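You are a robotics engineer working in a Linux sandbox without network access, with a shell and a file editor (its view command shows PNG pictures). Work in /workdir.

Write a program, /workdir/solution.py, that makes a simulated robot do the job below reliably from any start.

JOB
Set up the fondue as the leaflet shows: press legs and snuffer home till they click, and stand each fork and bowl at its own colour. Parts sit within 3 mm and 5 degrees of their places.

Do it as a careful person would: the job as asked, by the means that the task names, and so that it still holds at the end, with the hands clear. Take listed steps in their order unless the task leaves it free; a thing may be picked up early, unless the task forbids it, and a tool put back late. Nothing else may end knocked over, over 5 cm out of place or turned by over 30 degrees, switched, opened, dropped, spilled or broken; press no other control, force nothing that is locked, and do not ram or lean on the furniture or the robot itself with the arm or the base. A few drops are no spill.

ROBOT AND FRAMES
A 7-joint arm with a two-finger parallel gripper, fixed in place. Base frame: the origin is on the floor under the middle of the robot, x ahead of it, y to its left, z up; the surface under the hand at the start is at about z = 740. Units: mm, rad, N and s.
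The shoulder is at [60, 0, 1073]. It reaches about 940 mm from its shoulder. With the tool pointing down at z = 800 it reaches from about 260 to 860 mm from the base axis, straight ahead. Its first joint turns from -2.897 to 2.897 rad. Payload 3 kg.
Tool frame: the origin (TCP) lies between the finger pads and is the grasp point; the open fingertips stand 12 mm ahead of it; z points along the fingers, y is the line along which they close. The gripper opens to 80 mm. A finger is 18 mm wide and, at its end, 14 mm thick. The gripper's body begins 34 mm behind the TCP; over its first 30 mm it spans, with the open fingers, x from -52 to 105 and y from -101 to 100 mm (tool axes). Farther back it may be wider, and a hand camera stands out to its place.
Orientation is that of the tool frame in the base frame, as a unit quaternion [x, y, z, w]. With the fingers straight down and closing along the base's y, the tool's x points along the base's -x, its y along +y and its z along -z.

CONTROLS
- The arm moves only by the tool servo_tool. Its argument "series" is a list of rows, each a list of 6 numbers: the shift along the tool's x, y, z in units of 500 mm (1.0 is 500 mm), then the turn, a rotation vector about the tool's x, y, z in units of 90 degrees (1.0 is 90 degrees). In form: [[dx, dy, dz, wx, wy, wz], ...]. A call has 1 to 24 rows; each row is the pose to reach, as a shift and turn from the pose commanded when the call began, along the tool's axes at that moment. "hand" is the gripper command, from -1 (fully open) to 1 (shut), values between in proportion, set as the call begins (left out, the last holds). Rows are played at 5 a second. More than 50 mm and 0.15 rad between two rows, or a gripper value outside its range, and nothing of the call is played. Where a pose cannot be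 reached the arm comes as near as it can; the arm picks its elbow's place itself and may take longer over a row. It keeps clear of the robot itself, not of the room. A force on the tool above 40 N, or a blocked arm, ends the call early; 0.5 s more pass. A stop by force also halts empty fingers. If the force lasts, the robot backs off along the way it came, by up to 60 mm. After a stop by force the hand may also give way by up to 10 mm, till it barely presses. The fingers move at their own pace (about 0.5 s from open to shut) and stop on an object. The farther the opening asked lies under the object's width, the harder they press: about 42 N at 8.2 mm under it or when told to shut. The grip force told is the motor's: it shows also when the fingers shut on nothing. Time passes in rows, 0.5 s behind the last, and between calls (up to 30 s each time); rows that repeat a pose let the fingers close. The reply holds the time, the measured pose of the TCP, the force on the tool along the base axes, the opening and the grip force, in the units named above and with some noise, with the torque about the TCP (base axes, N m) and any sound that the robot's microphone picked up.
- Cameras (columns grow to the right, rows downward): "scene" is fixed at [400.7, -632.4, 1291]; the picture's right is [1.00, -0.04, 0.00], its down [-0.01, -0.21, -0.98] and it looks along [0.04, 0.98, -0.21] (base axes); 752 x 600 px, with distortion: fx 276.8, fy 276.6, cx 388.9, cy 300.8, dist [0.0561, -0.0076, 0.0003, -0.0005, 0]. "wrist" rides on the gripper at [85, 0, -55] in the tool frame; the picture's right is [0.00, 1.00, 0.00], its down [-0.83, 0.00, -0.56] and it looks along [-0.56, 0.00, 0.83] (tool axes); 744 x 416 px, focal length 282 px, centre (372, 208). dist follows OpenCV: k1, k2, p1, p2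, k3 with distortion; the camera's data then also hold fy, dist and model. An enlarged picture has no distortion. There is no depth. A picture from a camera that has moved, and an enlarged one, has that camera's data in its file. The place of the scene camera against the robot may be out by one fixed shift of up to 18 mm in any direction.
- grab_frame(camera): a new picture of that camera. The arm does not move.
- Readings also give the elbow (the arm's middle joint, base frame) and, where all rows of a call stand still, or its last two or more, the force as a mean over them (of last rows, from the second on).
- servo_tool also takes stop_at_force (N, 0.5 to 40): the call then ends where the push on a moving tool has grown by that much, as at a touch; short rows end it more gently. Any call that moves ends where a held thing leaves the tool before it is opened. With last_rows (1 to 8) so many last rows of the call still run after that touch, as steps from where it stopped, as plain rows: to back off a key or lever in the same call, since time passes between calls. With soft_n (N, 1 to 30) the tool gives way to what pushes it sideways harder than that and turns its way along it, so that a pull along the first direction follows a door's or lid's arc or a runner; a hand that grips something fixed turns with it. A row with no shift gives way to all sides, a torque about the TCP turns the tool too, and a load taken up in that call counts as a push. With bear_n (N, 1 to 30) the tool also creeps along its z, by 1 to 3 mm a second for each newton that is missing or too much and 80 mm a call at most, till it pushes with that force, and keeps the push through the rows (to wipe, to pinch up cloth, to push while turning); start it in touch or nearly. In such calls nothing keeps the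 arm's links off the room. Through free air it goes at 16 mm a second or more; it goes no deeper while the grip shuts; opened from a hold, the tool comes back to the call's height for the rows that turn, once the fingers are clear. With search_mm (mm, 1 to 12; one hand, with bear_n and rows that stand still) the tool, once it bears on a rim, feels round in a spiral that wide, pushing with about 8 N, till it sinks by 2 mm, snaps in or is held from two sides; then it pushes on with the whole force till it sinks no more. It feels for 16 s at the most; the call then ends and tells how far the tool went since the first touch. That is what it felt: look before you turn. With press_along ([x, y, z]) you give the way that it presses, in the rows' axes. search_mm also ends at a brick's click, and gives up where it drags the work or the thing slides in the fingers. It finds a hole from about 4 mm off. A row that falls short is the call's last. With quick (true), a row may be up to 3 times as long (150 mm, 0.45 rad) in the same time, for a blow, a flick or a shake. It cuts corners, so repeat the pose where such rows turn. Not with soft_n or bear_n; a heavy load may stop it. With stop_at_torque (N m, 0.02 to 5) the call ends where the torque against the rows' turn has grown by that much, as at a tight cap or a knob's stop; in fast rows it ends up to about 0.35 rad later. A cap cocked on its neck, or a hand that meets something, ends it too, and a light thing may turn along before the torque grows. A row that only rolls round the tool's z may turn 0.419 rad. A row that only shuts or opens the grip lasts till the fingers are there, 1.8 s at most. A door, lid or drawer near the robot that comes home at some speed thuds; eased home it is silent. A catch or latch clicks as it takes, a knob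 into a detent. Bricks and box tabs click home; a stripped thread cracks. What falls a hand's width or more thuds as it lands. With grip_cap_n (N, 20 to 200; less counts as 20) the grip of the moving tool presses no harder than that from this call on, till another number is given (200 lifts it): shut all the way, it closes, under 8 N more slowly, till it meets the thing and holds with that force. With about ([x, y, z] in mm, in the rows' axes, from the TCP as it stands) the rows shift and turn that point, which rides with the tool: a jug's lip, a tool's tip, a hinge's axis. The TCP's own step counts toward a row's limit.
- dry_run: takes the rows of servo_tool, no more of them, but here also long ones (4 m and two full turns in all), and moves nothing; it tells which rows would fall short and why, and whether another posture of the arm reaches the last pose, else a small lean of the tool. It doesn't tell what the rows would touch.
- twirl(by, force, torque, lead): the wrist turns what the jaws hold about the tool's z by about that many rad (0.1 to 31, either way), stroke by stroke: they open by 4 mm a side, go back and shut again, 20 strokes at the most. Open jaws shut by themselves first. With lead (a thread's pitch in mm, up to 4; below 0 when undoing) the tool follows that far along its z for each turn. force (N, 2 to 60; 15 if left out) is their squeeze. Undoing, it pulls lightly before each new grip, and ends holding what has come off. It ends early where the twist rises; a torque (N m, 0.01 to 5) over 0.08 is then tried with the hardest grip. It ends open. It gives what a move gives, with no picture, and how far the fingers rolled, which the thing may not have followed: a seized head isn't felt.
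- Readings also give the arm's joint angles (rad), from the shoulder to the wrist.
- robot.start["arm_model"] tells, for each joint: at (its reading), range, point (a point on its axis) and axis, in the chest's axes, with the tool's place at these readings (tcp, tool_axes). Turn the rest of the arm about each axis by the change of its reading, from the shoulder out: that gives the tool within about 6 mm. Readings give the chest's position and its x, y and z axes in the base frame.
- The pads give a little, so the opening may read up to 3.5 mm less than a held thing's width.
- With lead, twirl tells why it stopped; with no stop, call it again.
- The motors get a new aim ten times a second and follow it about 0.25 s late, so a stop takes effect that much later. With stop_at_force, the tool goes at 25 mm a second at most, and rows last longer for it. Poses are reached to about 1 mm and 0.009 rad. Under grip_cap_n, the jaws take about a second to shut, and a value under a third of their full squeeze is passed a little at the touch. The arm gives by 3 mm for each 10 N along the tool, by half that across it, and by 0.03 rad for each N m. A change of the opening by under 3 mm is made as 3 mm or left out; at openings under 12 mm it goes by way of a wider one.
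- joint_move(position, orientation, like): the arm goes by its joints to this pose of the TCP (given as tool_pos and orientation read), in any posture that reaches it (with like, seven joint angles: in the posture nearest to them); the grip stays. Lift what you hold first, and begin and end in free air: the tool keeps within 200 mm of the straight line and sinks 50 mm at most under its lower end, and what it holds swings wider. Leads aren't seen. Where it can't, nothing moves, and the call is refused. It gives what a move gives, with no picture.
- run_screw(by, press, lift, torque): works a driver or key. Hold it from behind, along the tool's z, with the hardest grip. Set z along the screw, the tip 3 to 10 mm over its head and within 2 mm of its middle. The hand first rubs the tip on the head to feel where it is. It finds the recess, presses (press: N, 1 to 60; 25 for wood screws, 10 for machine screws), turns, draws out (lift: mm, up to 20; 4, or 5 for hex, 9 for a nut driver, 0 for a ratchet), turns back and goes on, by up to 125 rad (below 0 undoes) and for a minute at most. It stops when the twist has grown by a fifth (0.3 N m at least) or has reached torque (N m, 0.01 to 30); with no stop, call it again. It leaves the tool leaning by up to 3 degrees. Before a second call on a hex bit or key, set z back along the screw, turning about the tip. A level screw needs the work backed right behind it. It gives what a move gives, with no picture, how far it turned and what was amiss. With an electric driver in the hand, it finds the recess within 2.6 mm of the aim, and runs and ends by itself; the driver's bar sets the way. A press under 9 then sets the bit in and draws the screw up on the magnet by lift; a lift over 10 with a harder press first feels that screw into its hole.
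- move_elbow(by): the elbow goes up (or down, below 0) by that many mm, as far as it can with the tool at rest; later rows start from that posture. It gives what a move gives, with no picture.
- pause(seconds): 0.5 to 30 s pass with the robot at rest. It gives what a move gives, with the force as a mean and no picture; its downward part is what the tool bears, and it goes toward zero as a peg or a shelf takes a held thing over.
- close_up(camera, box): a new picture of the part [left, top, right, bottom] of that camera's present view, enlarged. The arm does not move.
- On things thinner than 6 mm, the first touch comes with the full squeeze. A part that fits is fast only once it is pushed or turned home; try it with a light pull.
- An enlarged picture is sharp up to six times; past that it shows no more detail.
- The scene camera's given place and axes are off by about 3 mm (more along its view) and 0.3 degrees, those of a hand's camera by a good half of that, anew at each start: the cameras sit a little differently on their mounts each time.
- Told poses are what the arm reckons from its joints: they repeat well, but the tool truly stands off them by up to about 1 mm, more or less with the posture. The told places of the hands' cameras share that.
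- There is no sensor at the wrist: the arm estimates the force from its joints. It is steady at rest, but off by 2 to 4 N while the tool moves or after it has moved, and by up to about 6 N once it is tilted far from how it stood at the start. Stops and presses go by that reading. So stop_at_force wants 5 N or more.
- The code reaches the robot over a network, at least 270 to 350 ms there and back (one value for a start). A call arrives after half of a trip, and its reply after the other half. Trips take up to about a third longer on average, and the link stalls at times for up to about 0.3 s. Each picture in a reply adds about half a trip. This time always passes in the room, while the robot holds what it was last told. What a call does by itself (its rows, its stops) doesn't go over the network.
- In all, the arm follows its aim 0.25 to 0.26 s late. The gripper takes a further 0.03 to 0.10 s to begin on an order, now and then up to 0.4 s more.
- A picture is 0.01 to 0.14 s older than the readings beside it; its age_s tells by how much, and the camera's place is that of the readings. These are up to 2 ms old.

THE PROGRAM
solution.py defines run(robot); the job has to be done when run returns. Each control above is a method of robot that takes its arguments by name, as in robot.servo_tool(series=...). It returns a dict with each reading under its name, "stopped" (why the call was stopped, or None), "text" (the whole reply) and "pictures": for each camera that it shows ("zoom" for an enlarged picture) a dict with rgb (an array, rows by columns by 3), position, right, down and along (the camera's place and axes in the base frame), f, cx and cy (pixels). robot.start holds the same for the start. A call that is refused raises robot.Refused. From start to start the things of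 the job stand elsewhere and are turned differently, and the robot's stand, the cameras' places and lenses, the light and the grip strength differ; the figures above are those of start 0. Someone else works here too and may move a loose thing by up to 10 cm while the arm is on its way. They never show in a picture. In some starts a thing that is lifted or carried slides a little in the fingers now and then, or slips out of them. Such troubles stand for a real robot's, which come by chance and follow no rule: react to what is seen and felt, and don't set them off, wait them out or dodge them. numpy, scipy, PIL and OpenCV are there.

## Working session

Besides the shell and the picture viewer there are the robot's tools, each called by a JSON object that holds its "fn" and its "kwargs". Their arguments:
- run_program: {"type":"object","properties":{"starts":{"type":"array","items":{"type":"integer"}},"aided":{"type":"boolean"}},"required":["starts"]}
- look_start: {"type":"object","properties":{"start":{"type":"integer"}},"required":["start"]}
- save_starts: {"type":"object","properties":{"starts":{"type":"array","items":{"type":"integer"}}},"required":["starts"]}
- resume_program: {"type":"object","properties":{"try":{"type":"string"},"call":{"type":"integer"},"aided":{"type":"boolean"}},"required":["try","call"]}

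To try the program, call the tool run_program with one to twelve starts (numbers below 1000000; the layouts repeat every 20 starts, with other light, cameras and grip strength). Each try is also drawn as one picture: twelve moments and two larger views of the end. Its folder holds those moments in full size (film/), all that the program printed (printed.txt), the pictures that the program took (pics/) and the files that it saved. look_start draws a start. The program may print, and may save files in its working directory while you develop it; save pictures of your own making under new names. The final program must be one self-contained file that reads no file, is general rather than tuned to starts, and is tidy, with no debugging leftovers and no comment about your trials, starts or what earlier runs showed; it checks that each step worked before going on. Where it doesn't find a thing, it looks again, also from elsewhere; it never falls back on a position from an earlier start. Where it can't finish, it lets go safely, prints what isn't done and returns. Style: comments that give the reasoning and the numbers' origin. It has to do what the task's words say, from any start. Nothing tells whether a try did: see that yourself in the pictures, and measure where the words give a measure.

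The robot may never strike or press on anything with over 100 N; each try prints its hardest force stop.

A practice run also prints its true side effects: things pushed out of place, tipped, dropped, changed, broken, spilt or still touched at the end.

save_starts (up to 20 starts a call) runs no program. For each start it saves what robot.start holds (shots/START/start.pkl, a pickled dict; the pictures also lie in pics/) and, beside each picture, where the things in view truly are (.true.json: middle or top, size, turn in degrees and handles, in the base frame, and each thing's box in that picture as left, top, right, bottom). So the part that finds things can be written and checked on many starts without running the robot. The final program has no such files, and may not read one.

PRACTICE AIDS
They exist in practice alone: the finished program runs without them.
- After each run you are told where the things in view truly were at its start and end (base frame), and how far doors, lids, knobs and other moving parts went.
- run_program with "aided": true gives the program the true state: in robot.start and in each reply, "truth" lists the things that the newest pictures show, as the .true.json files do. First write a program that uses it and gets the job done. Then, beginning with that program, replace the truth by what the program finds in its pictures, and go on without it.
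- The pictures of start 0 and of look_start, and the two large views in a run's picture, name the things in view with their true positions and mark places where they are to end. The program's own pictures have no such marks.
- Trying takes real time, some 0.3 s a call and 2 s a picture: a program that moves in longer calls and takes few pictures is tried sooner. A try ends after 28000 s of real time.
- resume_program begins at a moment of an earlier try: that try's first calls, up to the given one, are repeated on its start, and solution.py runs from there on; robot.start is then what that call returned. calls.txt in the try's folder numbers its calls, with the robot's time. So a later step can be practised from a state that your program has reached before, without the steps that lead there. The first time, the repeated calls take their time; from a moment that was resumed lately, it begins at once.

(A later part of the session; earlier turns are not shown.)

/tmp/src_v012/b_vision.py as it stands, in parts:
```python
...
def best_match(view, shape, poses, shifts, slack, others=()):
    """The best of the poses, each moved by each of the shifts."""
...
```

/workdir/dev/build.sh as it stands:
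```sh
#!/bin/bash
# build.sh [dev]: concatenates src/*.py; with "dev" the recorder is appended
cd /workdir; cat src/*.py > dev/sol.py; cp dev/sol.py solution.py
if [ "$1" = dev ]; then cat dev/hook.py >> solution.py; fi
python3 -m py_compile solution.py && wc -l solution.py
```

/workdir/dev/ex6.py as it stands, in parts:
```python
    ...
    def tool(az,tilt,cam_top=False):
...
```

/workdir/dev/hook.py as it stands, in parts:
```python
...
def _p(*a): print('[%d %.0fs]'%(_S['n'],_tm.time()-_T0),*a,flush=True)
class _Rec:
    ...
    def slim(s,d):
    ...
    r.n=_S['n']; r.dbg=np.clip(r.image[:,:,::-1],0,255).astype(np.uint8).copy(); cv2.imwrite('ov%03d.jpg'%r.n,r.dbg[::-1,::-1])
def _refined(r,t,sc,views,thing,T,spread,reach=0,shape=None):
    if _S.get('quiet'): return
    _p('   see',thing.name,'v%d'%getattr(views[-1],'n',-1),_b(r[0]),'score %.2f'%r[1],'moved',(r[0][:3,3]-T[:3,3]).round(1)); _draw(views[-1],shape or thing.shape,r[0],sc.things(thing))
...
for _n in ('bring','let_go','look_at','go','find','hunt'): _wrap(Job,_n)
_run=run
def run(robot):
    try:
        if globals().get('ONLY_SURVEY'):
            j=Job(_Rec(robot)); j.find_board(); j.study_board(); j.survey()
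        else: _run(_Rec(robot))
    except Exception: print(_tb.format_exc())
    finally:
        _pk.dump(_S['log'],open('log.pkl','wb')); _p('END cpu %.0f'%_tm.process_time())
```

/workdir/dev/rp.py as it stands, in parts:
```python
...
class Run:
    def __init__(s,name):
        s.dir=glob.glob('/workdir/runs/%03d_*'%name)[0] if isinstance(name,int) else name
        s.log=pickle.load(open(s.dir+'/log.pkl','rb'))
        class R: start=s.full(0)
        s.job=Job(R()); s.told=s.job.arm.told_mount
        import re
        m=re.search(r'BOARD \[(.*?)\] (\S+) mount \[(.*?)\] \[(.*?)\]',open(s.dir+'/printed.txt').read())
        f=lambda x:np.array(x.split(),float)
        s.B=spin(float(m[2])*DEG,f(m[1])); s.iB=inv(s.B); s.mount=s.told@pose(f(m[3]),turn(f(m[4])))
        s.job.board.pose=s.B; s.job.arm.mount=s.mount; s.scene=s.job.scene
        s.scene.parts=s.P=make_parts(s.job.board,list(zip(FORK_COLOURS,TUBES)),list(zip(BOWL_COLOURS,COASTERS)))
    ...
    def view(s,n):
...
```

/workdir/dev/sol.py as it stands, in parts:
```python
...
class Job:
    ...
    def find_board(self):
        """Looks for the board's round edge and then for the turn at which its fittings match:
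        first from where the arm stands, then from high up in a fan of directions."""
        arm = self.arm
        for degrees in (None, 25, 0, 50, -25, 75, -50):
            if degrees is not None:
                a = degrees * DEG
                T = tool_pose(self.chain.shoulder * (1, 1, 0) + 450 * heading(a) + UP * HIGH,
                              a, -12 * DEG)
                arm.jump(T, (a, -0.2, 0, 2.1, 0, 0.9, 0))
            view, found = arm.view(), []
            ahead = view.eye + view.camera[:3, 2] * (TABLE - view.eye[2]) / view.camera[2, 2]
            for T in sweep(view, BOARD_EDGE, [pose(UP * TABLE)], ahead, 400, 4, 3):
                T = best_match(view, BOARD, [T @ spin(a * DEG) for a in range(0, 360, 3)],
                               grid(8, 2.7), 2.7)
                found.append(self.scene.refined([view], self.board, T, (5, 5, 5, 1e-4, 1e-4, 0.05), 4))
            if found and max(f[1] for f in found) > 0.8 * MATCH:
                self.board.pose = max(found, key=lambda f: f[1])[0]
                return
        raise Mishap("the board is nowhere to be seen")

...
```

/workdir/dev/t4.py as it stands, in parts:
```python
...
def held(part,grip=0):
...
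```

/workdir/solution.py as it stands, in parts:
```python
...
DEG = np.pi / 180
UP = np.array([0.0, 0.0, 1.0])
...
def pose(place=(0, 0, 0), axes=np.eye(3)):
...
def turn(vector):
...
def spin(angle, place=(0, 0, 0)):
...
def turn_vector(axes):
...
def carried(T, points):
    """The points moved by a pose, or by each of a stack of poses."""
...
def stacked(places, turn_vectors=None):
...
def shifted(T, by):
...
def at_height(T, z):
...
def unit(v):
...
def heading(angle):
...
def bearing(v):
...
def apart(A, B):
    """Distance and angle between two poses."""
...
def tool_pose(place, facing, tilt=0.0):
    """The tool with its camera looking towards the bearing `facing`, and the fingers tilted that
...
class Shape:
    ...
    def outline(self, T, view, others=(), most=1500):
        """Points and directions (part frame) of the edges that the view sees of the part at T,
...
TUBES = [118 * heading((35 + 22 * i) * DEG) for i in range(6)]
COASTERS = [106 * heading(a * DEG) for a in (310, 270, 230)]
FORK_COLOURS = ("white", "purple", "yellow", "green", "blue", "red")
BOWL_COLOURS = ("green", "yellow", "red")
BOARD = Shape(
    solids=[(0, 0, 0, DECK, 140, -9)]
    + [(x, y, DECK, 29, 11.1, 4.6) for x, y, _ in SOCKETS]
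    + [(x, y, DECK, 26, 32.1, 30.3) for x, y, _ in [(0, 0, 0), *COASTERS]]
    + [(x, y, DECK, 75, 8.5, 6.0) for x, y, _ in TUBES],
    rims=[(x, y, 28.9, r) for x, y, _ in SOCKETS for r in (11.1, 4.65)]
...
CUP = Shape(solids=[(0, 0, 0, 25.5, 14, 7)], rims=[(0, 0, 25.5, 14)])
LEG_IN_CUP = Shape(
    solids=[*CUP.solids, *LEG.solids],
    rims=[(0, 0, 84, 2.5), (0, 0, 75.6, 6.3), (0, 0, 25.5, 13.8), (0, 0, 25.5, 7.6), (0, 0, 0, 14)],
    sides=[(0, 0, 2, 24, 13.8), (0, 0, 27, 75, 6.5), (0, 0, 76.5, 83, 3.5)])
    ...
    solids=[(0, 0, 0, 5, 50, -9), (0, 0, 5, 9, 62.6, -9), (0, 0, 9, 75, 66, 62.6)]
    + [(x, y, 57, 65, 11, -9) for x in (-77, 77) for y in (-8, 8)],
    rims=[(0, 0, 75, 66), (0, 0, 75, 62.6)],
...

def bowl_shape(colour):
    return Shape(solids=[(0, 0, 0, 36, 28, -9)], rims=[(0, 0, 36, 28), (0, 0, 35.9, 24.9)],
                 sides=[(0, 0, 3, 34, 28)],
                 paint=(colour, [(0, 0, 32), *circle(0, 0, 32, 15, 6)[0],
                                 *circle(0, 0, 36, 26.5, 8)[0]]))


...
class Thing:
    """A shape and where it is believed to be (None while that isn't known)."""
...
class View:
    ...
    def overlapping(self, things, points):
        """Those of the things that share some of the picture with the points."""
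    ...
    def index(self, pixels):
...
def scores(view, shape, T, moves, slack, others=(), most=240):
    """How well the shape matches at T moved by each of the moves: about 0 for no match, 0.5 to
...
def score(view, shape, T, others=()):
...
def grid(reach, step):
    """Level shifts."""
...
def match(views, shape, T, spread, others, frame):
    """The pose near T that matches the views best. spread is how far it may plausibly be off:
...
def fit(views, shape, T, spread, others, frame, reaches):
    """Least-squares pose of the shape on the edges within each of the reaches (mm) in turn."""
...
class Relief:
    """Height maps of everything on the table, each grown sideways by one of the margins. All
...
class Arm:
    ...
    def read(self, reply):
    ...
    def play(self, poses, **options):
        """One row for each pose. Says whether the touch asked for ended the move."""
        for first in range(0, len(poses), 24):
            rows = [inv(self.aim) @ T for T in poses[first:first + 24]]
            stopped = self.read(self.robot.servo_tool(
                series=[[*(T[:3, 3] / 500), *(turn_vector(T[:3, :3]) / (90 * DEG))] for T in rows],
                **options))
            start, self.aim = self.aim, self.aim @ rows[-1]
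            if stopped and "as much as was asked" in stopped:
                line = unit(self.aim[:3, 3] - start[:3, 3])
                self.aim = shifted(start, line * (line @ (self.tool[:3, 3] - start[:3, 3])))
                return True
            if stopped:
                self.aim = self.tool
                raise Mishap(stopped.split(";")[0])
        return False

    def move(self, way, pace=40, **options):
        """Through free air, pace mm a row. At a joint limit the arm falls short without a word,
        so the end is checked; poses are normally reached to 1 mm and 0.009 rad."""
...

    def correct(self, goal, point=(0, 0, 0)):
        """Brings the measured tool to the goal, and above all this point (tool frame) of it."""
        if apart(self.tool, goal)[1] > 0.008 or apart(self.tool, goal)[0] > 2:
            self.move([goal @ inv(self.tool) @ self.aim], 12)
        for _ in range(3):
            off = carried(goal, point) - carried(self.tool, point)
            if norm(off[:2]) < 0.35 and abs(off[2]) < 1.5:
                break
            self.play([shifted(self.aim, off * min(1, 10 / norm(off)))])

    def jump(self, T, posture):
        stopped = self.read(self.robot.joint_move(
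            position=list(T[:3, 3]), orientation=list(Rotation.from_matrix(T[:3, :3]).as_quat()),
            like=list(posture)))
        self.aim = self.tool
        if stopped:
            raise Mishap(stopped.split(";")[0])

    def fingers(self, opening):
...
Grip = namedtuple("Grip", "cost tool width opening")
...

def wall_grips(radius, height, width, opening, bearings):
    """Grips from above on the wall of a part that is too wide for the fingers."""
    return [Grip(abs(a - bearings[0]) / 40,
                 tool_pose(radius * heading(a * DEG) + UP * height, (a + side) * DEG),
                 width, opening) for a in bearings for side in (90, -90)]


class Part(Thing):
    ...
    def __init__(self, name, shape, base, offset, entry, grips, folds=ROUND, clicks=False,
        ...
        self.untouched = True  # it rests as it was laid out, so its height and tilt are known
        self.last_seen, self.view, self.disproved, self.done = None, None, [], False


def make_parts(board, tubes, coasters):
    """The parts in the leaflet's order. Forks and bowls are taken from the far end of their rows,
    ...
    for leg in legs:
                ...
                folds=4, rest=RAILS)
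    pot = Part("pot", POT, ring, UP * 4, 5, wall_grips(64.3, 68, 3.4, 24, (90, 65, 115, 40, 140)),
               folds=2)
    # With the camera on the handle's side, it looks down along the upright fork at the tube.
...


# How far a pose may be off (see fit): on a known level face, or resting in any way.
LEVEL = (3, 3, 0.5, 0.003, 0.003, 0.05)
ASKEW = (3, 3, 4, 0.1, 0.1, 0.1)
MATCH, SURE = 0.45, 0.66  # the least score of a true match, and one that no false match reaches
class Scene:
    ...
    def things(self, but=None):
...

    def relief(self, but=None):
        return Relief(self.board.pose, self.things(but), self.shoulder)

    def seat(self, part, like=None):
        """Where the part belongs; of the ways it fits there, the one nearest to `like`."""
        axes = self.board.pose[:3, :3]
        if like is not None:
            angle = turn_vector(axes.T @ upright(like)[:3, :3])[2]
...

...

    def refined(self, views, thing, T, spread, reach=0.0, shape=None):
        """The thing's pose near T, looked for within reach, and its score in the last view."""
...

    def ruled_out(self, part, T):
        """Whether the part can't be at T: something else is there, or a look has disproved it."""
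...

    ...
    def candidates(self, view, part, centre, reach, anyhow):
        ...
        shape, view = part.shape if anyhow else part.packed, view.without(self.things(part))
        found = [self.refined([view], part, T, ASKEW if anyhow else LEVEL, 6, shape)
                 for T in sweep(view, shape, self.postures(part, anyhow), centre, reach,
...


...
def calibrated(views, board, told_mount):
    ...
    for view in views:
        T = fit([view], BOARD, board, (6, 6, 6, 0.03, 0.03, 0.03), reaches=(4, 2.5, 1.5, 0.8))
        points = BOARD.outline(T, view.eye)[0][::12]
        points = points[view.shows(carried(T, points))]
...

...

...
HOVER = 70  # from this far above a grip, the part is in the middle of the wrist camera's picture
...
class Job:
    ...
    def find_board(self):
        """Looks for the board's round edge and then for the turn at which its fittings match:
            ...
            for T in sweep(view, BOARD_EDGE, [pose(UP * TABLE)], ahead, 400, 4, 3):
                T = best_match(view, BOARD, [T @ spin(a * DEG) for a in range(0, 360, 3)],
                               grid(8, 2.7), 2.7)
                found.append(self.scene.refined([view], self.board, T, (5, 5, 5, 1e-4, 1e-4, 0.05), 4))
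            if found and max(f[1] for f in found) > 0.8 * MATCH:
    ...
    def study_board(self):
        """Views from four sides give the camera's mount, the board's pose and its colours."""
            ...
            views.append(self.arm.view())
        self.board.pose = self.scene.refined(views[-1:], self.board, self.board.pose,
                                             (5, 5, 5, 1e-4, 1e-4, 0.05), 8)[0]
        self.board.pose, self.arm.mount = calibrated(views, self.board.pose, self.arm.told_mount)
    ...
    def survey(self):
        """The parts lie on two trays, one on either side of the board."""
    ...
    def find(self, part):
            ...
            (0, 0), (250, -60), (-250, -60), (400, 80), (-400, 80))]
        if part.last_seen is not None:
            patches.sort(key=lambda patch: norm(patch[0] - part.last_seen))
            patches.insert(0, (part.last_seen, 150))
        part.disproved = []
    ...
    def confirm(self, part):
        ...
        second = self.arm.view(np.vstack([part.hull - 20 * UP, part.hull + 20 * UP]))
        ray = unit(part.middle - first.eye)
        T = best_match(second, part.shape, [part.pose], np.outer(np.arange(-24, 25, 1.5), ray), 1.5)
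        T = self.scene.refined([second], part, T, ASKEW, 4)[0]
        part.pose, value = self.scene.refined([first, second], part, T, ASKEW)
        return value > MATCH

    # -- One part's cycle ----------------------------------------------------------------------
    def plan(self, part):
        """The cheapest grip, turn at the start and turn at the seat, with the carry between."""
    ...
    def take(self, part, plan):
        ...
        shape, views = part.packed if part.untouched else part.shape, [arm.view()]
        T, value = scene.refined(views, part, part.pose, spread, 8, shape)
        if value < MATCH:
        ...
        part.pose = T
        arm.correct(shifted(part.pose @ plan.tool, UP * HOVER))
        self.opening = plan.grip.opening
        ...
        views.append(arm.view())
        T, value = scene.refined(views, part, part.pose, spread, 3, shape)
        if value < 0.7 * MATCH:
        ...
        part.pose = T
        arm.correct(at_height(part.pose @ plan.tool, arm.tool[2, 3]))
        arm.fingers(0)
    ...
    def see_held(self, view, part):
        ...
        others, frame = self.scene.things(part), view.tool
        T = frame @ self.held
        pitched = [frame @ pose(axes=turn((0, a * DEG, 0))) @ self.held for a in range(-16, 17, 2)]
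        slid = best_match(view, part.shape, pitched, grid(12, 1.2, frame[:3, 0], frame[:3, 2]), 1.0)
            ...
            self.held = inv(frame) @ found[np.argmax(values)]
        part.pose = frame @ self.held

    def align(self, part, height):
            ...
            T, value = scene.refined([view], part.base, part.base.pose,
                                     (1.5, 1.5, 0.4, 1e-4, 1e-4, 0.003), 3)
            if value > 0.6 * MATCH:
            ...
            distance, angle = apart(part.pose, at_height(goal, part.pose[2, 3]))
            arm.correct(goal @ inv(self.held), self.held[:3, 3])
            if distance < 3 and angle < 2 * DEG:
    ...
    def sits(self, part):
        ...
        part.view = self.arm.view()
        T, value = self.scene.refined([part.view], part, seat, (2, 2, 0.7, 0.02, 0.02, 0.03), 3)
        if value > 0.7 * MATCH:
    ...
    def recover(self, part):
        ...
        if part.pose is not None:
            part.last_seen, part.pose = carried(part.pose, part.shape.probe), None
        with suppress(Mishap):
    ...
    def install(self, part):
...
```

```bash
cd /workdir && cat > dev/ed.py <<'E'
def sub(f,a,b,n=1):
    f='/workdir/'+f; s=open(f).read(); assert a in s,(f,a); open(f,'w').write(s.replace(a,b) if n==0 else s.replace(a,b,n))
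def between(f,a,b,new):
    f='/workdir/'+f; s=open(f).read(); i=s.index(a); j=s.index(b,i+1) if b else len(s); open(f,'w').write(s[:i]+new+s[j:])
A,B,C,D,E,F=['src/%s.py'%n for n in ('a_shapes','b_vision','c_planning','d_arm','e_scene','f_job')]; H='dev/hook.py'
E
cd dev && python3 - <<'E'
from ed import *
between(A,'    + [(x, y, 57, 65, 11','\n\n\ndef bowl_shape','''    + [(x, y, 58, 63, 11, -9) for x in (-77, 77) for y in (-8, 8)],
    rims=[(0, 0, 75, 66), (0, 0, 75, 62.6)],
    lines=[((88 * x, -18, z), (88 * x, 18, z)) for x in (-1, 1) for z in (58, 63)]
    + [((67 * x, y, z), (88 * x, y, z)) for x in (-1, 1) for y in (-18, 18) for z in (58, 63)])''')
between(E,'    def relief(self','    def seat(','''    def relief(self, but=None):
        """A part that is being looked for still counts where it was last."""
        lost = [Thing(part.name, part.shape, part.last_pose) for part in self.parts
                if part.pose is None and part.last_pose is not None]
        return Relief(self.board.pose, self.things(but) + lost, self.shoulder)

''')
sub(E,'self.last_seen, self.view,','self.last_pose, self.view,')
between(E,'    def refined(','    def ruled_out','''    def refined(self, views, thing, T, spread, shape=None, axes=np.eye(3)):
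        """The thing's pose near T, and its score in the last view."""
        shape = shape or thing.shape
        others = [other for other in self.things(thing)
                  if not (shape is LEG_IN_CUP and other.shape is CUP)
                  and any(view.overlapping([other], carried(T, shape.hull)) for view in views)]
        T = match(views, shape, T, spread, others, pose(carried(T, shape.probe), axes))
        return T, score(views[-1], shape, T, others)

''')
sub(E,'ASKEW if anyhow else LEVEL, 6, shape)','ASKEW if anyhow else LEVEL, shape)')
sub(E,'''        T = fit([view], BOARD, board, (6, 6, 6, 0.03, 0.03, 0.03), reaches=(4, 2.5, 1.5, 0.8))
        points = BOARD.outline(T, view.eye)[0][::12]''','''        T = match([view], BOARD, board, (4, 4, 4, 0.01, 0.01, 0.02), (), board)
        T = fit([view], BOARD, T, (6, 6, 6, 0.03, 0.03, 0.03), (), T, (1.5, 0.8))
        points = BOARD.outline(T, view, most=100)[0]''')
sub(E,'''    return [Grip(abs(a - bearings[0]) / 40,
                 tool_pose(radius * heading(a * DEG) + UP * height, (a + side) * DEG),
                 width, opening) for a in bearings for side in (90, -90)]''','''    return [Grip(abs(a - bearings[0]) / 40,
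                 spin(a * DEG) @ pose((radius, 0, height), turn((0, flare * DEG, 0)))
                 @ tool_pose((0, 0, 0), side * DEG), width, opening)
            for a in bearings for side in (90, -90)]''')
sub(E,'def wall_grips(radius, height, width, opening, bearings):\n    """Grips from above on the wall of a part that is too wide for the fingers."""','def wall_grips(radius, height, width, opening, bearings, flare=0):\n    """Grips from above along the wall of a part that is too wide for the fingers."""')
sub(E,'''wall_grips(64.3, 68, 3.4, 24, (90, 65, 115, 40, 140)),
               folds=2)''','''
               wall_grips(63.9, 68, 3.4, 24, (90, 65, 115, 40, 140), flare=3), folds=2)''')
sub(E,'UP * 4, 5, \n','UP * 4, 5,\n')
sub(F,'''                T = best_match(view, BOARD, [T @ spin(a * DEG) for a in range(0, 360, 3)],
                               grid(8, 2.7), 2.7)
                found.append(self.scene.refined([view], self.board, T, (5, 5, 5, 1e-4, 1e-4, 0.05), 4))''','''                T = max((T @ spin(a * DEG) for a in range(0, 360, 3)),
                        key=lambda T: scores(view, BOARD, T, stacked(grid(8, 2.7)), 2.7).max())
                found.append(self.scene.refined([view], self.board, T, ROUGH))''')
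sub(F,'''        self.board.pose = self.scene.refined(views[-1:], self.board, self.board.pose,
                                             (5, 5, 5, 1e-4, 1e-4, 0.05), 8)[0]''','''        self.board.pose = self.scene.refined(views, self.board, self.board.pose, ROUGH)[0]''')
sub(E,'LEVEL = (3,','ROUGH = (5, 5, 4, 1e-4, 1e-4, 0.04)\nLEVEL = (3,')
sub(F,'''        if part.last_seen is not None:
            patches.sort(key=lambda patch: norm(patch[0] - part.last_seen))
            patches.insert(0, (part.last_seen, 150))''','''        if part.last_pose is not None:
            last = carried(part.last_pose, part.shape.probe)
            patches = [(last, 150), *sorted(patches, key=lambda patch: norm(patch[0] - last))]''')
between(F,'        ray = unit(part.middle - first.eye)','        return value > MATCH','''        ray = unit(part.middle - first.eye)
        across = unit(np.cross(ray, first.camera[:3, 0]))
        part.pose, value = self.scene.refined(
            [first, second], part, part.pose, (1.5, 1.5, 10, 0.1, 0.1, 0.05),
            axes=np.c_[across, np.cross(ray, across), ray])
''')
sub(F,'part.pose, spread, 8, shape)','part.pose, spread, shape)')
sub(F,'part.pose, spread, 3, shape)','part.pose, np.array(spread) / 2, shape)')
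between(F,'        T = frame @ self.held\n        pitched','        part.pose = frame @ self.held','''        found = [match([view], part.shape, frame @ self.held, spread, others, frame)
                 for spread in ((1, 0.4, 1, 0.01, 0.015, 0.01), (3, 0.5, 5, 0.03, 0.08, 0.04))]
        values = [score(view, part.shape, T, others) + bonus for T, bonus in zip(found, (0.06, 0))]
        if max(values) > 0.6 * MATCH:
            self.held = inv(frame) @ found[np.argmax(values)]
''')
sub(F,'(1.5, 1.5, 0.4, 1e-4, 1e-4, 0.003), 3)','(1.5, 1.5, 0.4, 1e-4, 1e-4, 0.003))')
sub(F,'(2, 2, 0.7, 0.02, 0.02, 0.03), 3)','(2, 2, 0.7, 0.02, 0.02, 0.03))')
sub(F,'part.last_seen, part.pose = carried(part.pose, part.shape.probe), None','part.last_pose, part.pose = part.pose, None')
# fewer corrections
between(D,'    def correct(','    def jump(','''    def correct(self, goal, within, point=(0, 0, 0)):
        """Brings the measured tool to the goal, and above all this point (tool frame) of it.
        The joints stick for steps under 0.5 mm, so less can't be asked for."""
        if apart(self.tool, goal)[1] > 0.012 or apart(self.tool, goal)[0] > 3:
            self.move([goal @ inv(self.tool) @ self.aim], 12)
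        for _ in range(3):
            off = carried(goal, point) - carried(self.tool, point)
            if norm(off[:2]) < within and abs(off[2]) < 2:
                break
            self.play([shifted(self.aim, off * min(0.85, 10 / norm(off)))])

''')
sub(F,'arm.correct(shifted(part.pose @ plan.tool, UP * HOVER))','arm.correct(shifted(part.pose @ plan.tool, UP * HOVER), 1.2)')
sub(F,'arm.correct(at_height(part.pose @ plan.tool, arm.tool[2, 3]))','arm.correct(at_height(part.pose @ plan.tool, arm.tool[2, 3]), 0.9)')
sub(F,'arm.correct(goal @ inv(self.held), self.held[:3, 3])','arm.correct(goal @ inv(self.held), 0.55, self.held[:3, 3])')
sub(H,'def _refined(r,t,sc,views,thing,T,spread,reach=0,shape=None):','def _refined(r,t,sc,views,thing,T,spread,shape=None,**k):')
between(H,'_run=run',None,'''_run=run
def _resume(robot):
    import base64
    st=_pk.loads(base64.b64decode(RESUME['start'])); st['pictures']={k:dict(v,rgb=np.zeros((416,744,3),np.uint8)) for k,v in st['pictures'].items()}
    now=robot.start; rec=_Rec(robot); rec.start=st; _S['log'][0]=('start',{},rec.slim(st))
    j=Job(rec); j.arm.read(dict(now,stopped=None)); j.arm.aim=j.arm.tool; j.arm.clicks=0
    j.board.pose=np.array(RESUME['B']); j.arm.mount=np.array(RESUME['mount'])
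    _p('BOARD',j.board.pose[:3,3].round(1),'%.2f'%(bearing(j.board.pose[:3,0])/DEG),'mount',(inv(j.arm.told_mount)@j.arm.mount)[:3,3].round(2),turn_vector((inv(j.arm.told_mount)@j.arm.mount)[:3,:3]).round(4))
    j.scene.parts=make_parts(j.board,list(zip(FORK_COLOURS,TUBES)),list(zip(BOWL_COLOURS,COASTERS)))
    for p in j.scene.parts[:RESUME['done']]: p.pose=j.scene.seat(p); p.done=True; p.untouched=False
    j.survey()
    if 'SCRIPT' in globals(): SCRIPT(j)
    else: j.finish()
def run(robot):
    try:
        if globals().get('RESUME'): _resume(robot)
        elif globals().get('ONLY_SURVEY'):
            j=Job(_Rec(robot)); j.find_board(); j.study_board(); j.survey()
        else: _run(_Rec(robot))
    except Exception: print(_tb.format_exc())
    finally:
        _pk.dump(_S['log'],open('log.pkl','wb')); _p('END cpu %.0f'%_tm.process_time())
''')
between(F,'def run(robot):',None,'''    def finish(self):
        for part in self.scene.parts:
            if not part.done:
                part.done = self.install(part)
                if not part.done:
                    break


def run(robot):
    job = Job(robot)
    job.find_board()
    job.study_board()
    job.survey()
    job.finish()
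''')
sub(F,'        return False\n\n\n    def finish','        return False\n\n    def finish')
E
cat > resume.py <<'E'
"""resume.py RUN DONE [script.py]: builds a dev solution that goes on from a resumed moment of RUN with DONE parts in place"""
from rp import *
import base64,os
r=Run(int(sys.argv[1])); os.system('/workdir/dev/build.sh dev')
st=dict(r.log[0][2]); st['pictures']={k:dict(v,rgb=None) for k,v in st['pictures'].items()}
with open('/workdir/solution.py','a') as f:
    f.write('\nRESUME=%r\n'%dict(start=base64.b64encode(pickle.dumps(st)),B=r.B.tolist(),mount=r.mount.tolist(),done=int(sys.argv[2])))
    if len(sys.argv)>3: f.write(open(sys.argv[3]).read())
E
./build.sh; cat v1.py; cat p1.py; grep -n "best_match\|match_near" ../src/*.py
```

```text
1468 solution.py
from rp import *
r=Run(11)
for n,parts,c in ((11,r.P[8:][::-1],-310),(22,r.P[:8][::-1],310),(32,r.P[2:6],310),(39,r.P[2:6],310)):
    v=r.view(n)
    for p in parts:
        if p.shape is LEG: p.pose=None
    for p in parts:
        t=time.time(); f=r.scene.candidates(v,p,carried(r.B,(c,-20,0)),220,False)
        print(n,p.name,'%.1fs'%(time.time()-t),' | '.join('%s %.2f'%(r.b(T),s) for T,s in f[:3]))
        if f: p.pose=f[0][0]
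from vis import *
from kin import layout
import time,types
for s in range(20):
    st,b,yaw,th=layout(s)
    class R: start=st
    j=Job(R()); j.arm.view=lambda: View(st['pictures']['wrist'],j.arm.told_mount,j.arm.mount,80)
    def no(*a): raise Mishap('needs another look')
    j.arm.jump=no; t=time.time()
    try:
        j.find_board(); B=j.board.pose; print(s,(B[:3,3]-b).round(1),round((bearing(B[:3,0])-yaw)/DEG,1),'%.2f'%score(j.arm.view(),BOARD,B),'%.1fs'%(time.time()-t))
    except Mishap as m: print(s,m)
```

```bash
cd /workdir/dev && export OMP_NUM_THREADS=1; (python3 v1.py > /tmp/v1.txt 2>&1 &); python3 p1.py; sleep 5; cat /tmp/v1.txt
```

```text
0 [ 1.000e-01 -2.000e-01  7.391e+02] 0.2 0.87 1.4s
1 [  0.9   1.1 738.9] 0.1 0.84 1.3s
2 [-3.000e-01  1.400e+00  7.401e+02] 0.2 0.88 1.4s
3 [  1.2   2.4 736.4] -0.1 0.82 1.4s
4 [ -0.8  -0.8 741.7] -0.2 0.88 1.4s
5 [ 6.000e-01 -1.000e+00  7.437e+02] 0.1 0.74 1.3s
6 [  1.8  -0.8 736.8] -0.0 0.78 1.4s
7 [ 16.6 -11.6 748.2] 32.6 0.39 1.3s
8 [-9.000e-01  4.000e-01  7.393e+02] -0.2 0.69 1.3s
9 [7.000e-01 5.000e-01 7.405e+02] -0.1 0.83 1.3s
10 [ 2.400e+00 -6.000e-01  7.395e+02] -0.6 0.88 1.3s
11 [ -1.2   0.8 740.9] -0.0 0.85 1.3s
12 [-4.800e+00  7.000e-01  7.429e+02] -0.0 0.88 1.3s
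13 [  1.7   2.2 742.2] 0.6 0.86 1.3s
14 [ 7.000e-01 -1.700e+00  7.408e+02] 0.4 0.85 1.2s
15 [ 7.00e-01 -1.70e+00  7.41e+02] 0.2 0.85 1.3s
16 [1.000e-01 6.000e-01 7.372e+02] -0.1 0.81 1.2s
17 [-3.000e-01 -3.500e+00  7.377e+02] -0.5 0.77 1.3s
18 [ -3.   -1.3 737.4] -0.1 0.89 1.3s
19 [-3.000e-01 -2.100e+00  7.372e+02] 0.2 0.81 1.3s
11 red bowl 0.4s (-208.0 -123.0 3.7 lean 0.0 yaw -0.1) 0.88 | (-208.1 -123.0 3.9 lean 0.0 yaw -0.4) 0.87 | (-237.9 -112.9 3.9 lean 0.1 yaw 2.2) 0.21
11 yellow bowl 0.6s (-210.6 -23.1 3.8 lean 0.2 yaw -0.4) 0.79 | (-210.7 -23.1 4.0 lean 0.2 yaw -3.0) 0.70 | (-210.8 -23.1 4.1 lean 0.2 yaw -4.1) 0.70
11 green bowl 0.4s (-213.4 76.7 4.1 lean 0.1 yaw 0.5) 0.81 | (-213.2 77.0 3.4 lean 0.2 yaw -0.4) 0.81 | (-213.3 76.7 3.9 lean 0.1 yaw 1.0) 0.81
11 red fork 0.7s (-430.2 76.2 24.1 lean 90.0 yaw 1.7) 0.86 | (-430.2 76.2 24.1 lean 90.0 yaw 1.7) 0.86 | (-430.3 76.3 23.5 lean 89.8 yaw 1.8) 0.85
11 blue fork 0.7s (-398.9 76.6 23.1 lean 89.8 yaw 1.7) 0.77 | (-398.9 77.0 23.5 lean 90.0 yaw 1.6) 0.76 | (-398.9 77.3 23.5 lean 89.8 yaw 1.7) 0.74
11 green fork 0.7s (-367.6 77.6 24.3 lean 90.1 yaw 1.7) 0.80 | (-367.7 77.5 23.4 lean 89.9 yaw 1.7) 0.79 | (-367.6 77.3 24.1 lean 90.2 yaw 1.6) 0.78
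11 yellow fork 0.9s (-336.6 79.4 24.0 lean 90.0 yaw 1.6) 0.83 | (-447.1 -24.2 24.1 lean 90.2 yaw -1.3) 0.65 | (-452.6 17.1 24.5 lean 90.1 yaw 0.7) 0.63
11 purple fork 0.7s (-305.4 79.4 24.4 lean 89.9 yaw 1.6) 0.74 | (-305.2 79.2 23.3 lean 89.7 yaw 1.6) 0.74 | (-305.3 78.8 23.8 lean 90.0 yaw 1.6) 0.73
11 white fork 1.1s (-274.4 80.3 24.1 lean 90.1 yaw 1.6) 0.80 | (-174.6 104.9 24.1 lean 90.0 yaw -3.3) 0.66 | (-178.3 99.9 25.2 lean 90.2 yaw 0.1) 0.31
22 pot 2.9s (259.9 67.2 3.5 lean 0.0 yaw -0.0) 0.85 | (260.0 66.9 3.9 lean 0.1 yaw 10.4) 0.71 | (282.4 58.3 3.8 lean 0.1 yaw 117.9) 0.31
22 ring 1.2s (253.1 -100.3 11.7 lean 0.0 yaw -0.1) 0.81 | (253.1 -100.3 11.7 lean 0.1 yaw 59.1) 0.72 | (238.9 -120.6 13.2 lean 0.5 yaw 2.8) 0.29
22 leg 4 0.6s (416.5 38.7 4.6 lean 0.3 yaw 0.8) 0.66 | (416.7 99.0 4.2 lean 0.3 yaw -1.2) 0.66 | (372.6 98.7 4.3 lean 0.2 yaw 0.7) 0.65
22 leg 3 0.6s (416.7 99.0 4.2 lean 0.3 yaw -1.2) 0.66 | (372.6 98.7 4.3 lean 0.2 yaw 0.7) 0.65 | (416.6 98.6 4.8 lean 0.3 yaw -3.2) 0.63
22 leg 2 0.6s (372.6 98.7 4.3 lean 0.2 yaw 0.7) 0.65 | (372.7 38.6 4.9 lean 0.1 yaw -0.8) 0.62 | (463.4 -115.2 3.5 lean 0.2 yaw -1.1) 0.37
22 leg 1 0.6s (372.7 38.6 4.9 lean 0.1 yaw -0.8) 0.62 | (463.4 -115.2 3.5 lean 0.2 yaw -1.1) 0.37 | (400.1 -124.0 4.3 lean 0.5 yaw 4.4) 0.28
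22 snuffer 0.5s (394.6 -45.7 3.6 lean 0.1 yaw 0.8) 0.93 | (394.6 -45.7 3.8 lean 0.0 yaw 0.6) 0.93 | (189.7 -161.8 4.2 lean 0.2 yaw -2.3) 0.32
22 burner 0.6s (394.8 -135.6 3.5 lean 0.1 yaw -1.4) 0.93 | (394.8 -135.6 3.4 lean 0.1 yaw -0.7) 0.92 | (394.7 -135.5 3.5 lean 0.0 yaw 0.2) 0.92
32 leg 1 0.5s (373.0 38.9 4.5 lean 0.2 yaw -0.5) 0.66 | (417.0 98.7 5.2 lean 0.1 yaw -5.5) 0.60 | (416.7 39.1 4.8 lean 0.3 yaw 1.8) 0.60
32 leg 2 0.5s (417.0 98.7 5.2 lean 0.1 yaw -5.5) 0.60 | (416.7 39.1 4.8 lean 0.3 yaw 1.8) 0.60 | (373.3 98.7 4.4 lean 0.1 yaw 3.2) 0.54
32 leg 3 0.5s (416.7 39.1 4.8 lean 0.3 yaw 1.8) 0.60 | (373.3 98.7 4.4 lean 0.1 yaw 3.2) 0.54 | (146.9 75.8 4.6 lean 0.3 yaw -0.2) 0.25
32 leg 4 0.5s (373.3 98.7 4.4 lean 0.1 yaw 3.2) 0.54 | (146.9 75.8 4.6 lean 0.3 yaw -0.2) 0.25 | (464.5 -109.0 4.0 lean 0.6 yaw -0.2) 0.21
39 leg 1 0.5s (372.6 38.8 5.1 lean 0.1 yaw -0.1) 0.56 | (416.9 99.1 4.4 lean 0.2 yaw 0.5) 0.54 | (416.7 39.0 4.4 lean 0.2 yaw -0.9) 0.41
39 leg 2 0.5s (416.9 99.1 4.4 lean 0.2 yaw 0.5) 0.54 | (416.7 39.0 4.4 lean 0.2 yaw -1.6) 0.43 | (143.8 -52.7 4.1 lean 0.4 yaw -1.1) 0.40
39 leg 3 0.5s (416.7 39.0 4.4 lean 0.2 yaw -1.6) 0.43 | (143.8 -52.7 4.1 lean 0.4 yaw -1.1) 0.40 | (372.7 99.2 4.6 lean 0.1 yaw 0.1) 0.37
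39 leg 4 0.6s (143.8 -52.7 4.1 lean 0.4 yaw -1.1) 0.40 | (372.7 99.2 4.6 lean 0.1 yaw 0.1) 0.37 | (146.5 -82.5 4.1 lean 0.3 yaw 0.2) 0.25
```

```bash
cd /workdir/dev && python3 - <<'E'
from ed import *
sub(F,"max(f[1] for f in found) > 0.8 * MATCH","max(f[1] for f in found) > 1.2 * MATCH")
E
python3 resume.py 12 7
```

```text
1557 solution.py
```

{"fn": "resume_program", "kwargs": {"try": "012_start3", "call": 214}}

```text
start 3: the program ran to its end; ended at 473 s after 49 calls; force stops 0; side effects: none; picture: runs/013_start3/film.png
truly, at the start (base frame, mm): fondue board middle [467.0, 325.0, 777.0], turned -45.0 degrees; fondue burner middle [651.0, -49.0, 761.0], turned -45.0 degrees; pot ring middle [575.0, 76.0, 756.0], turned -45.0 degrees; fondue pot middle [699.0, 190.0, 781.0], turned -45.0 degrees; fondue fork middle [144.0, 606.0, 764.0], turned -43.0 degrees; fondue fork middle [166.0, 585.0, 764.0], turned -43.0 degrees; fondue fork middle [189.0, 563.0, 764.0], turned -43.0 degrees; fondue fork middle [211.0, 542.0, 764.0], turned -43.0 degrees; fondue fork middle [234.0, 521.0, 764.0], turned -43.0 degrees; fondue fork middle [256.0, 499.0, 764.0], turned -43.0 degrees; sauce bowl middle [232.0, 385.0, 762.0], turned -43.0 degrees; sauce bowl middle [301.0, 458.0, 762.0], turned -43.0 degrees; sauce bowl middle [370.0, 530.0, 762.0], turned -43.0 degrees; burner snuffer middle [714.0, 14.0, 757.0], turned -45.0 degrees; stove leg middle [759.0, 90.0, 786.0], turned -45.0 degrees; stove leg middle [790.0, 59.0, 786.0], turned -45.0 degrees
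truly, at the end (base frame, mm): fondue board middle [468.0, 324.0, 777.0], turned -45.0 degrees; fondue burner middle [468.0, 324.0, 777.0], turned -39.0 degrees; pot ring middle [469.0, 324.0, 842.0], turned -45.0 degrees; fondue pot middle [469.0, 324.0, 878.0], turned -45.0 degrees; fondue fork middle [144.0, 606.0, 764.0], turned -43.0 degrees; fondue fork middle [166.0, 585.0, 764.0], turned -43.0 degrees; fondue fork middle [189.0, 563.0, 764.0], turned -43.0 degrees; fondue fork middle [211.0, 542.0, 764.0], turned -43.0 degrees; fondue fork middle [234.0, 521.0, 764.0], turned -43.0 degrees; fondue fork middle [256.0, 499.0, 764.0], turned -43.0 degrees; sauce bowl middle [232.0, 385.0, 762.0], turned -43.0 degrees; sauce bowl middle [301.0, 458.0, 762.0], turned -43.0 degrees; sauce bowl middle [370.0, 530.0, 762.0], turned -43.0 degrees; burner snuffer middle [468.0, 324.0, 800.0], turned -46.0 degrees; stove leg middle [530.0, 324.0, 803.0], turned -47.0 degrees; stove leg middle [406.0, 324.0, 803.0], turned -45.0 degrees
ck (259.9 3.5 72.0 lean 177.0 yaw 180) end (-0.0 -63.9 186.0 lean 177.0 yaw 180) n 2 jump False
[6 629s]    see pot v6 (260.1 67.3 3.7 lean 0.1 yaw -0) score 0.86 moved [-0.  -0.1 -0.3]
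[10 638s]    see pot v10 (260.0 67.3 3.7 lean 0.2 yaw -0) score 0.85 moved [-0.1  0.  -0.1]
[11 641s]   took gap 2.9 held [0.1 0.  0.7]
[14 657s]    held pot v14 shift [-0.4 -1.   0.3] turn [-0.1  0.1 -0.6] score 0.80 (1.0 0.1 116.8 lean 0.1 yaw -0)
[14 657s]    see ring v14 (2.6 -0.0 96.8 lean 0.0 yaw -0) score 0.46 moved [ 1.9 -1.9 -0.2]
[17 665s]   aligned off [-0.7  0.1 14.5] lean 0.1
[18 673s]     servo_tool STOP stopped in row 11: the force on the tool changed by as much as was asked; t [] z 909.1 gap 2.9
[18 673s]   put off [-0.5  0.2 -1.2]
[22 683s]    see pot v22 (2.5 0.3 99.6 lean 0.0 yaw -0) score 0.84 moved [ 0.1  0.3 -1.2]
[22 683s]   SITS pot True off [ 0.2  0.3 -1.2]
[22 685s] PLAN white fork (-450.8 -1.2 23.9 lean 90.0 yaw 2) 2.3s cost 4.92 grip 0.25 pick (-445.4 -175.1 25.9 lean 158.7 yaw -85) end (95.1 68.9 359.6 lean 110.0 yaw -38) n 2 jump True
[24 693s]    jump err 0.03
[26 697s]    see white fork v26 (-457.4 4.7 24.7 lean 89.9 yaw 3) score 0.38 moved [-0.6  8.9  0.8]
[26 697s] MISHAP in take it is not where it was
white fork: it is not where it was
[31 711s]    cand white fork v31 4.8s (-450.9 -187.7 -20.2 lean 82.8 yaw 179) 0.75 | (-445.0 -188.4 91.0 lean 114.2 yaw 175) 0.72 | (-445.1 -192.4 57.7 lean 101.0 yaw -177) 0.71
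[33 722s]    see white fork v33 (-451.0 -190.0 -9.7 lean 85.7 yaw 179) score 0.59 moved [-1.7 -1.6 10.6]
[33 722s] MISHAP in plan no grip takes it to its seat
white fork: no grip takes it to its seat
[38 735s]    cand white fork v38 4.7s (-455.3 -70.0 -23.5 lean 85.3 yaw -179) 0.77 | (-456.4 -131.8 -43.9 lean 75.7 yaw 177) 0.70 | (-455.9 -87.4 7.6 lean 91.1 yaw -179) 0.69
[41 749s]    see white fork v41 (-455.6 -76.9 25.2 lean 93.0 yaw -179) score 0.28 moved [-5.1 -4.7 48.7]
[43 757s]    cand white fork v43 4.5s (-454.5 73.3 -16.2 lean 84.1 yaw 1) 0.65 | (-451.6 -87.9 -54.4 lean 71.6 yaw 179) 0.43 | (-451.6 -64.5 -52.1 lean 72.4 yaw -176) 0.31
[44 765s]    cand white fork v44 2.2s (-444.4 -157.4 63.6 lean 103.7 yaw -178) 0.66 | (-454.5 96.7 19.0 lean 93.6 yaw 1) 0.63 | (-453.9 -119.5 15.3 lean 89.8 yaw -179) 0.27
[46 774s]    see white fork v46 (-450.1 -165.8 24.6 lean 97.1 yaw 179) score 0.61 moved [ -9.9  -2.  -39.1]
[46 774s] MISHAP in plan no grip takes it to its seat
white fork: no grip takes it to its seat
[49 779s] END cpu 34
```

```bash
cd /workdir && cut -c1-230 runs/013_start3/printed.txt | head -30; cd runs/013_start3; python3 ../../dev/mont.py /tmp/m.png 2 0 1.0 ov002.jpg ov014.jpg ov026.jpg ov031.jpg
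```

```text
[0 592s] BOARD [467.3 325.7 740.4] -44.84 mount [-0.75  0.54 -3.24] [-0.0002 -0.001  -0.    ]
[2 598s]    cand red bowl v2 0.5s (-208.3 -123.2 3.6 lean 0.0 yaw -1) 0.86 | (-208.2 -123.1 3.5 lean 0.3 yaw -2) 0.86 | (-208.4 -123.2 3.9 lean 0.1 yaw -2) 0.85
[2 599s]    cand yellow bowl v2 0.6s (-211.2 -23.4 4.3 lean 0.0 yaw -1) 0.94 | (-211.2 -23.4 4.2 lean 0.0 yaw 0) 0.94 | (-211.2 -23.4 4.2 lean 0.1 yaw -1) 0.94
[2 599s]    cand green bowl v2 0.5s (-213.6 76.9 3.8 lean 0.2 yaw -1) 0.83 | (-213.9 76.6 4.5 lean 0.1 yaw 1) 0.82 | (-214.8 75.3 3.7 lean 0.2 yaw -1) 0.82
[2 600s]    cand red fork v2 0.6s (-430.7 76.3 23.6 lean 89.9 yaw 2) 0.81 | (-430.4 76.2 24.4 lean 90.0 yaw 2) 0.81 | (-430.8 76.1 23.2 lean 89.8 yaw 2) 0.81
[2 600s]    cand blue fork v2 0.6s (-399.6 76.5 23.7 lean 89.9 yaw 2) 0.83 | (-399.7 76.4 23.4 lean 89.9 yaw 2) 0.83 | (-400.0 86.5 23.3 lean 90.1 yaw 2) 0.68
[2 601s]    cand green fork v2 0.7s (-368.2 77.8 24.1 lean 90.0 yaw 2) 0.79 | (-368.2 77.9 24.5 lean 90.1 yaw 2) 0.79 | (-368.0 69.4 23.5 lean 90.0 yaw 2) 0.72
[2 602s]    cand yellow fork v2 0.8s (-337.2 78.5 24.6 lean 90.1 yaw 2) 0.84 | (-451.1 14.3 23.6 lean 90.0 yaw 0) 0.67 | (-450.4 -12.5 23.8 lean 90.0 yaw 0) 0.64
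[2 602s]    cand purple fork v2 0.7s (-306.3 78.3 23.3 lean 89.8 yaw 2) 0.77 | (-306.3 80.1 23.6 lean 89.9 yaw 2) 0.75 | (-306.1 66.9 23.5 lean 89.8 yaw 2) 0.67
[2 604s]    cand white fork v2 1.1s (-450.8 -1.2 23.9 lean 90.0 yaw 2) 0.69 | (-176.4 100.3 23.5 lean 89.9 yaw -2) 0.69 | (-450.4 -14.0 24.3 lean 90.0 yaw 2) 0.68
[4 620s]    cand pot v4 2.7s (260.1 67.4 4.0 lean 0.0 yaw -0) 0.83 | (260.2 67.4 4.3 lean 0.1 yaw 167) 0.72 | (255.0 45.6 4.1 lean 0.2 yaw 106) 0.32
[4 620s] SURVEY missing []
[4 620s] PLAN pot (260.1 67.4 4.0 lean 0.0 yaw -0) 0.3s cost 0.76 grip 0.00 pick (259.9 3.5 72.0 lean 177.0 yaw 180) end (-0.0 -63.9 186.0 lean 177.0 yaw 180) n 2 jump False
[6 629s]    see pot v6 (260.1 67.3 3.7 lean 0.1 yaw -0) score 0.86 moved [-0.  -0.1 -0.3]
[10 638s]    see pot v10 (260.0 67.3 3.7 lean 0.2 yaw -0) score 0.85 moved [-0.1  0.  -0.1]
[11 641s]   took gap 2.9 held [0.1 0.  0.7]
[14 657s]    held pot v14 shift [-0.4 -1.   0.3] turn [-0.1  0.1 -0.6] score 0.80 (1.0 0.1 116.8 lean 0.1 yaw -0)
[14 657s]    see ring v14 (2.6 -0.0 96.8 lean 0.0 yaw -0) score 0.46 moved [ 1.9 -1.9 -0.2]
[17 665s]   aligned off [-0.7  0.1 14.5] lean 0.1
[18 673s]     servo_tool STOP stopped in row 11: the force on the tool changed by as much as was asked; t [] z 909.1 gap 2.9
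[18 673s]   put off [-0.5  0.2 -1.2]
[22 683s]    see pot v22 (2.5 0.3 99.6 lean 0.0 yaw -0) score 0.84 moved [ 0.1  0.3 -1.2]
[22 683s]   SITS pot True off [ 0.2  0.3 -1.2]
[22 685s] PLAN white fork (-450.8 -1.2 23.9 lean 90.0 yaw 2) 2.3s cost 4.92 grip 0.25 pick (-445.4 -175.1 25.9 lean 158.7 yaw -85) end (95.1 68.9 359.6 lean 110.0 yaw -38) n 2 jump True
[24 693s]    jump err 0.03
[26 697s]    see white fork v26 (-457.4 4.7 24.7 lean 89.9 yaw 3) score 0.38 moved [-0.6  8.9  0.8]
[26 697s] MISHAP in take it is not where it was
white fork: it is not where it was
[31 711s]    cand white fork v31 4.8s (-450.9 -187.7 -20.2 lean 82.8 yaw 179) 0.75 | (-445.0 -188.4 91.0 lean 114.2 yaw 175) 0.72 | (-445.1 -192.4 57.7 lean 101.0 yaw -177) 0.71
[33 722s]    see white fork v33 (-451.0 -190.0 -9.7 lean 85.7 yaw 179) score 0.59 moved [-1.7 -1.6 10.6]
```

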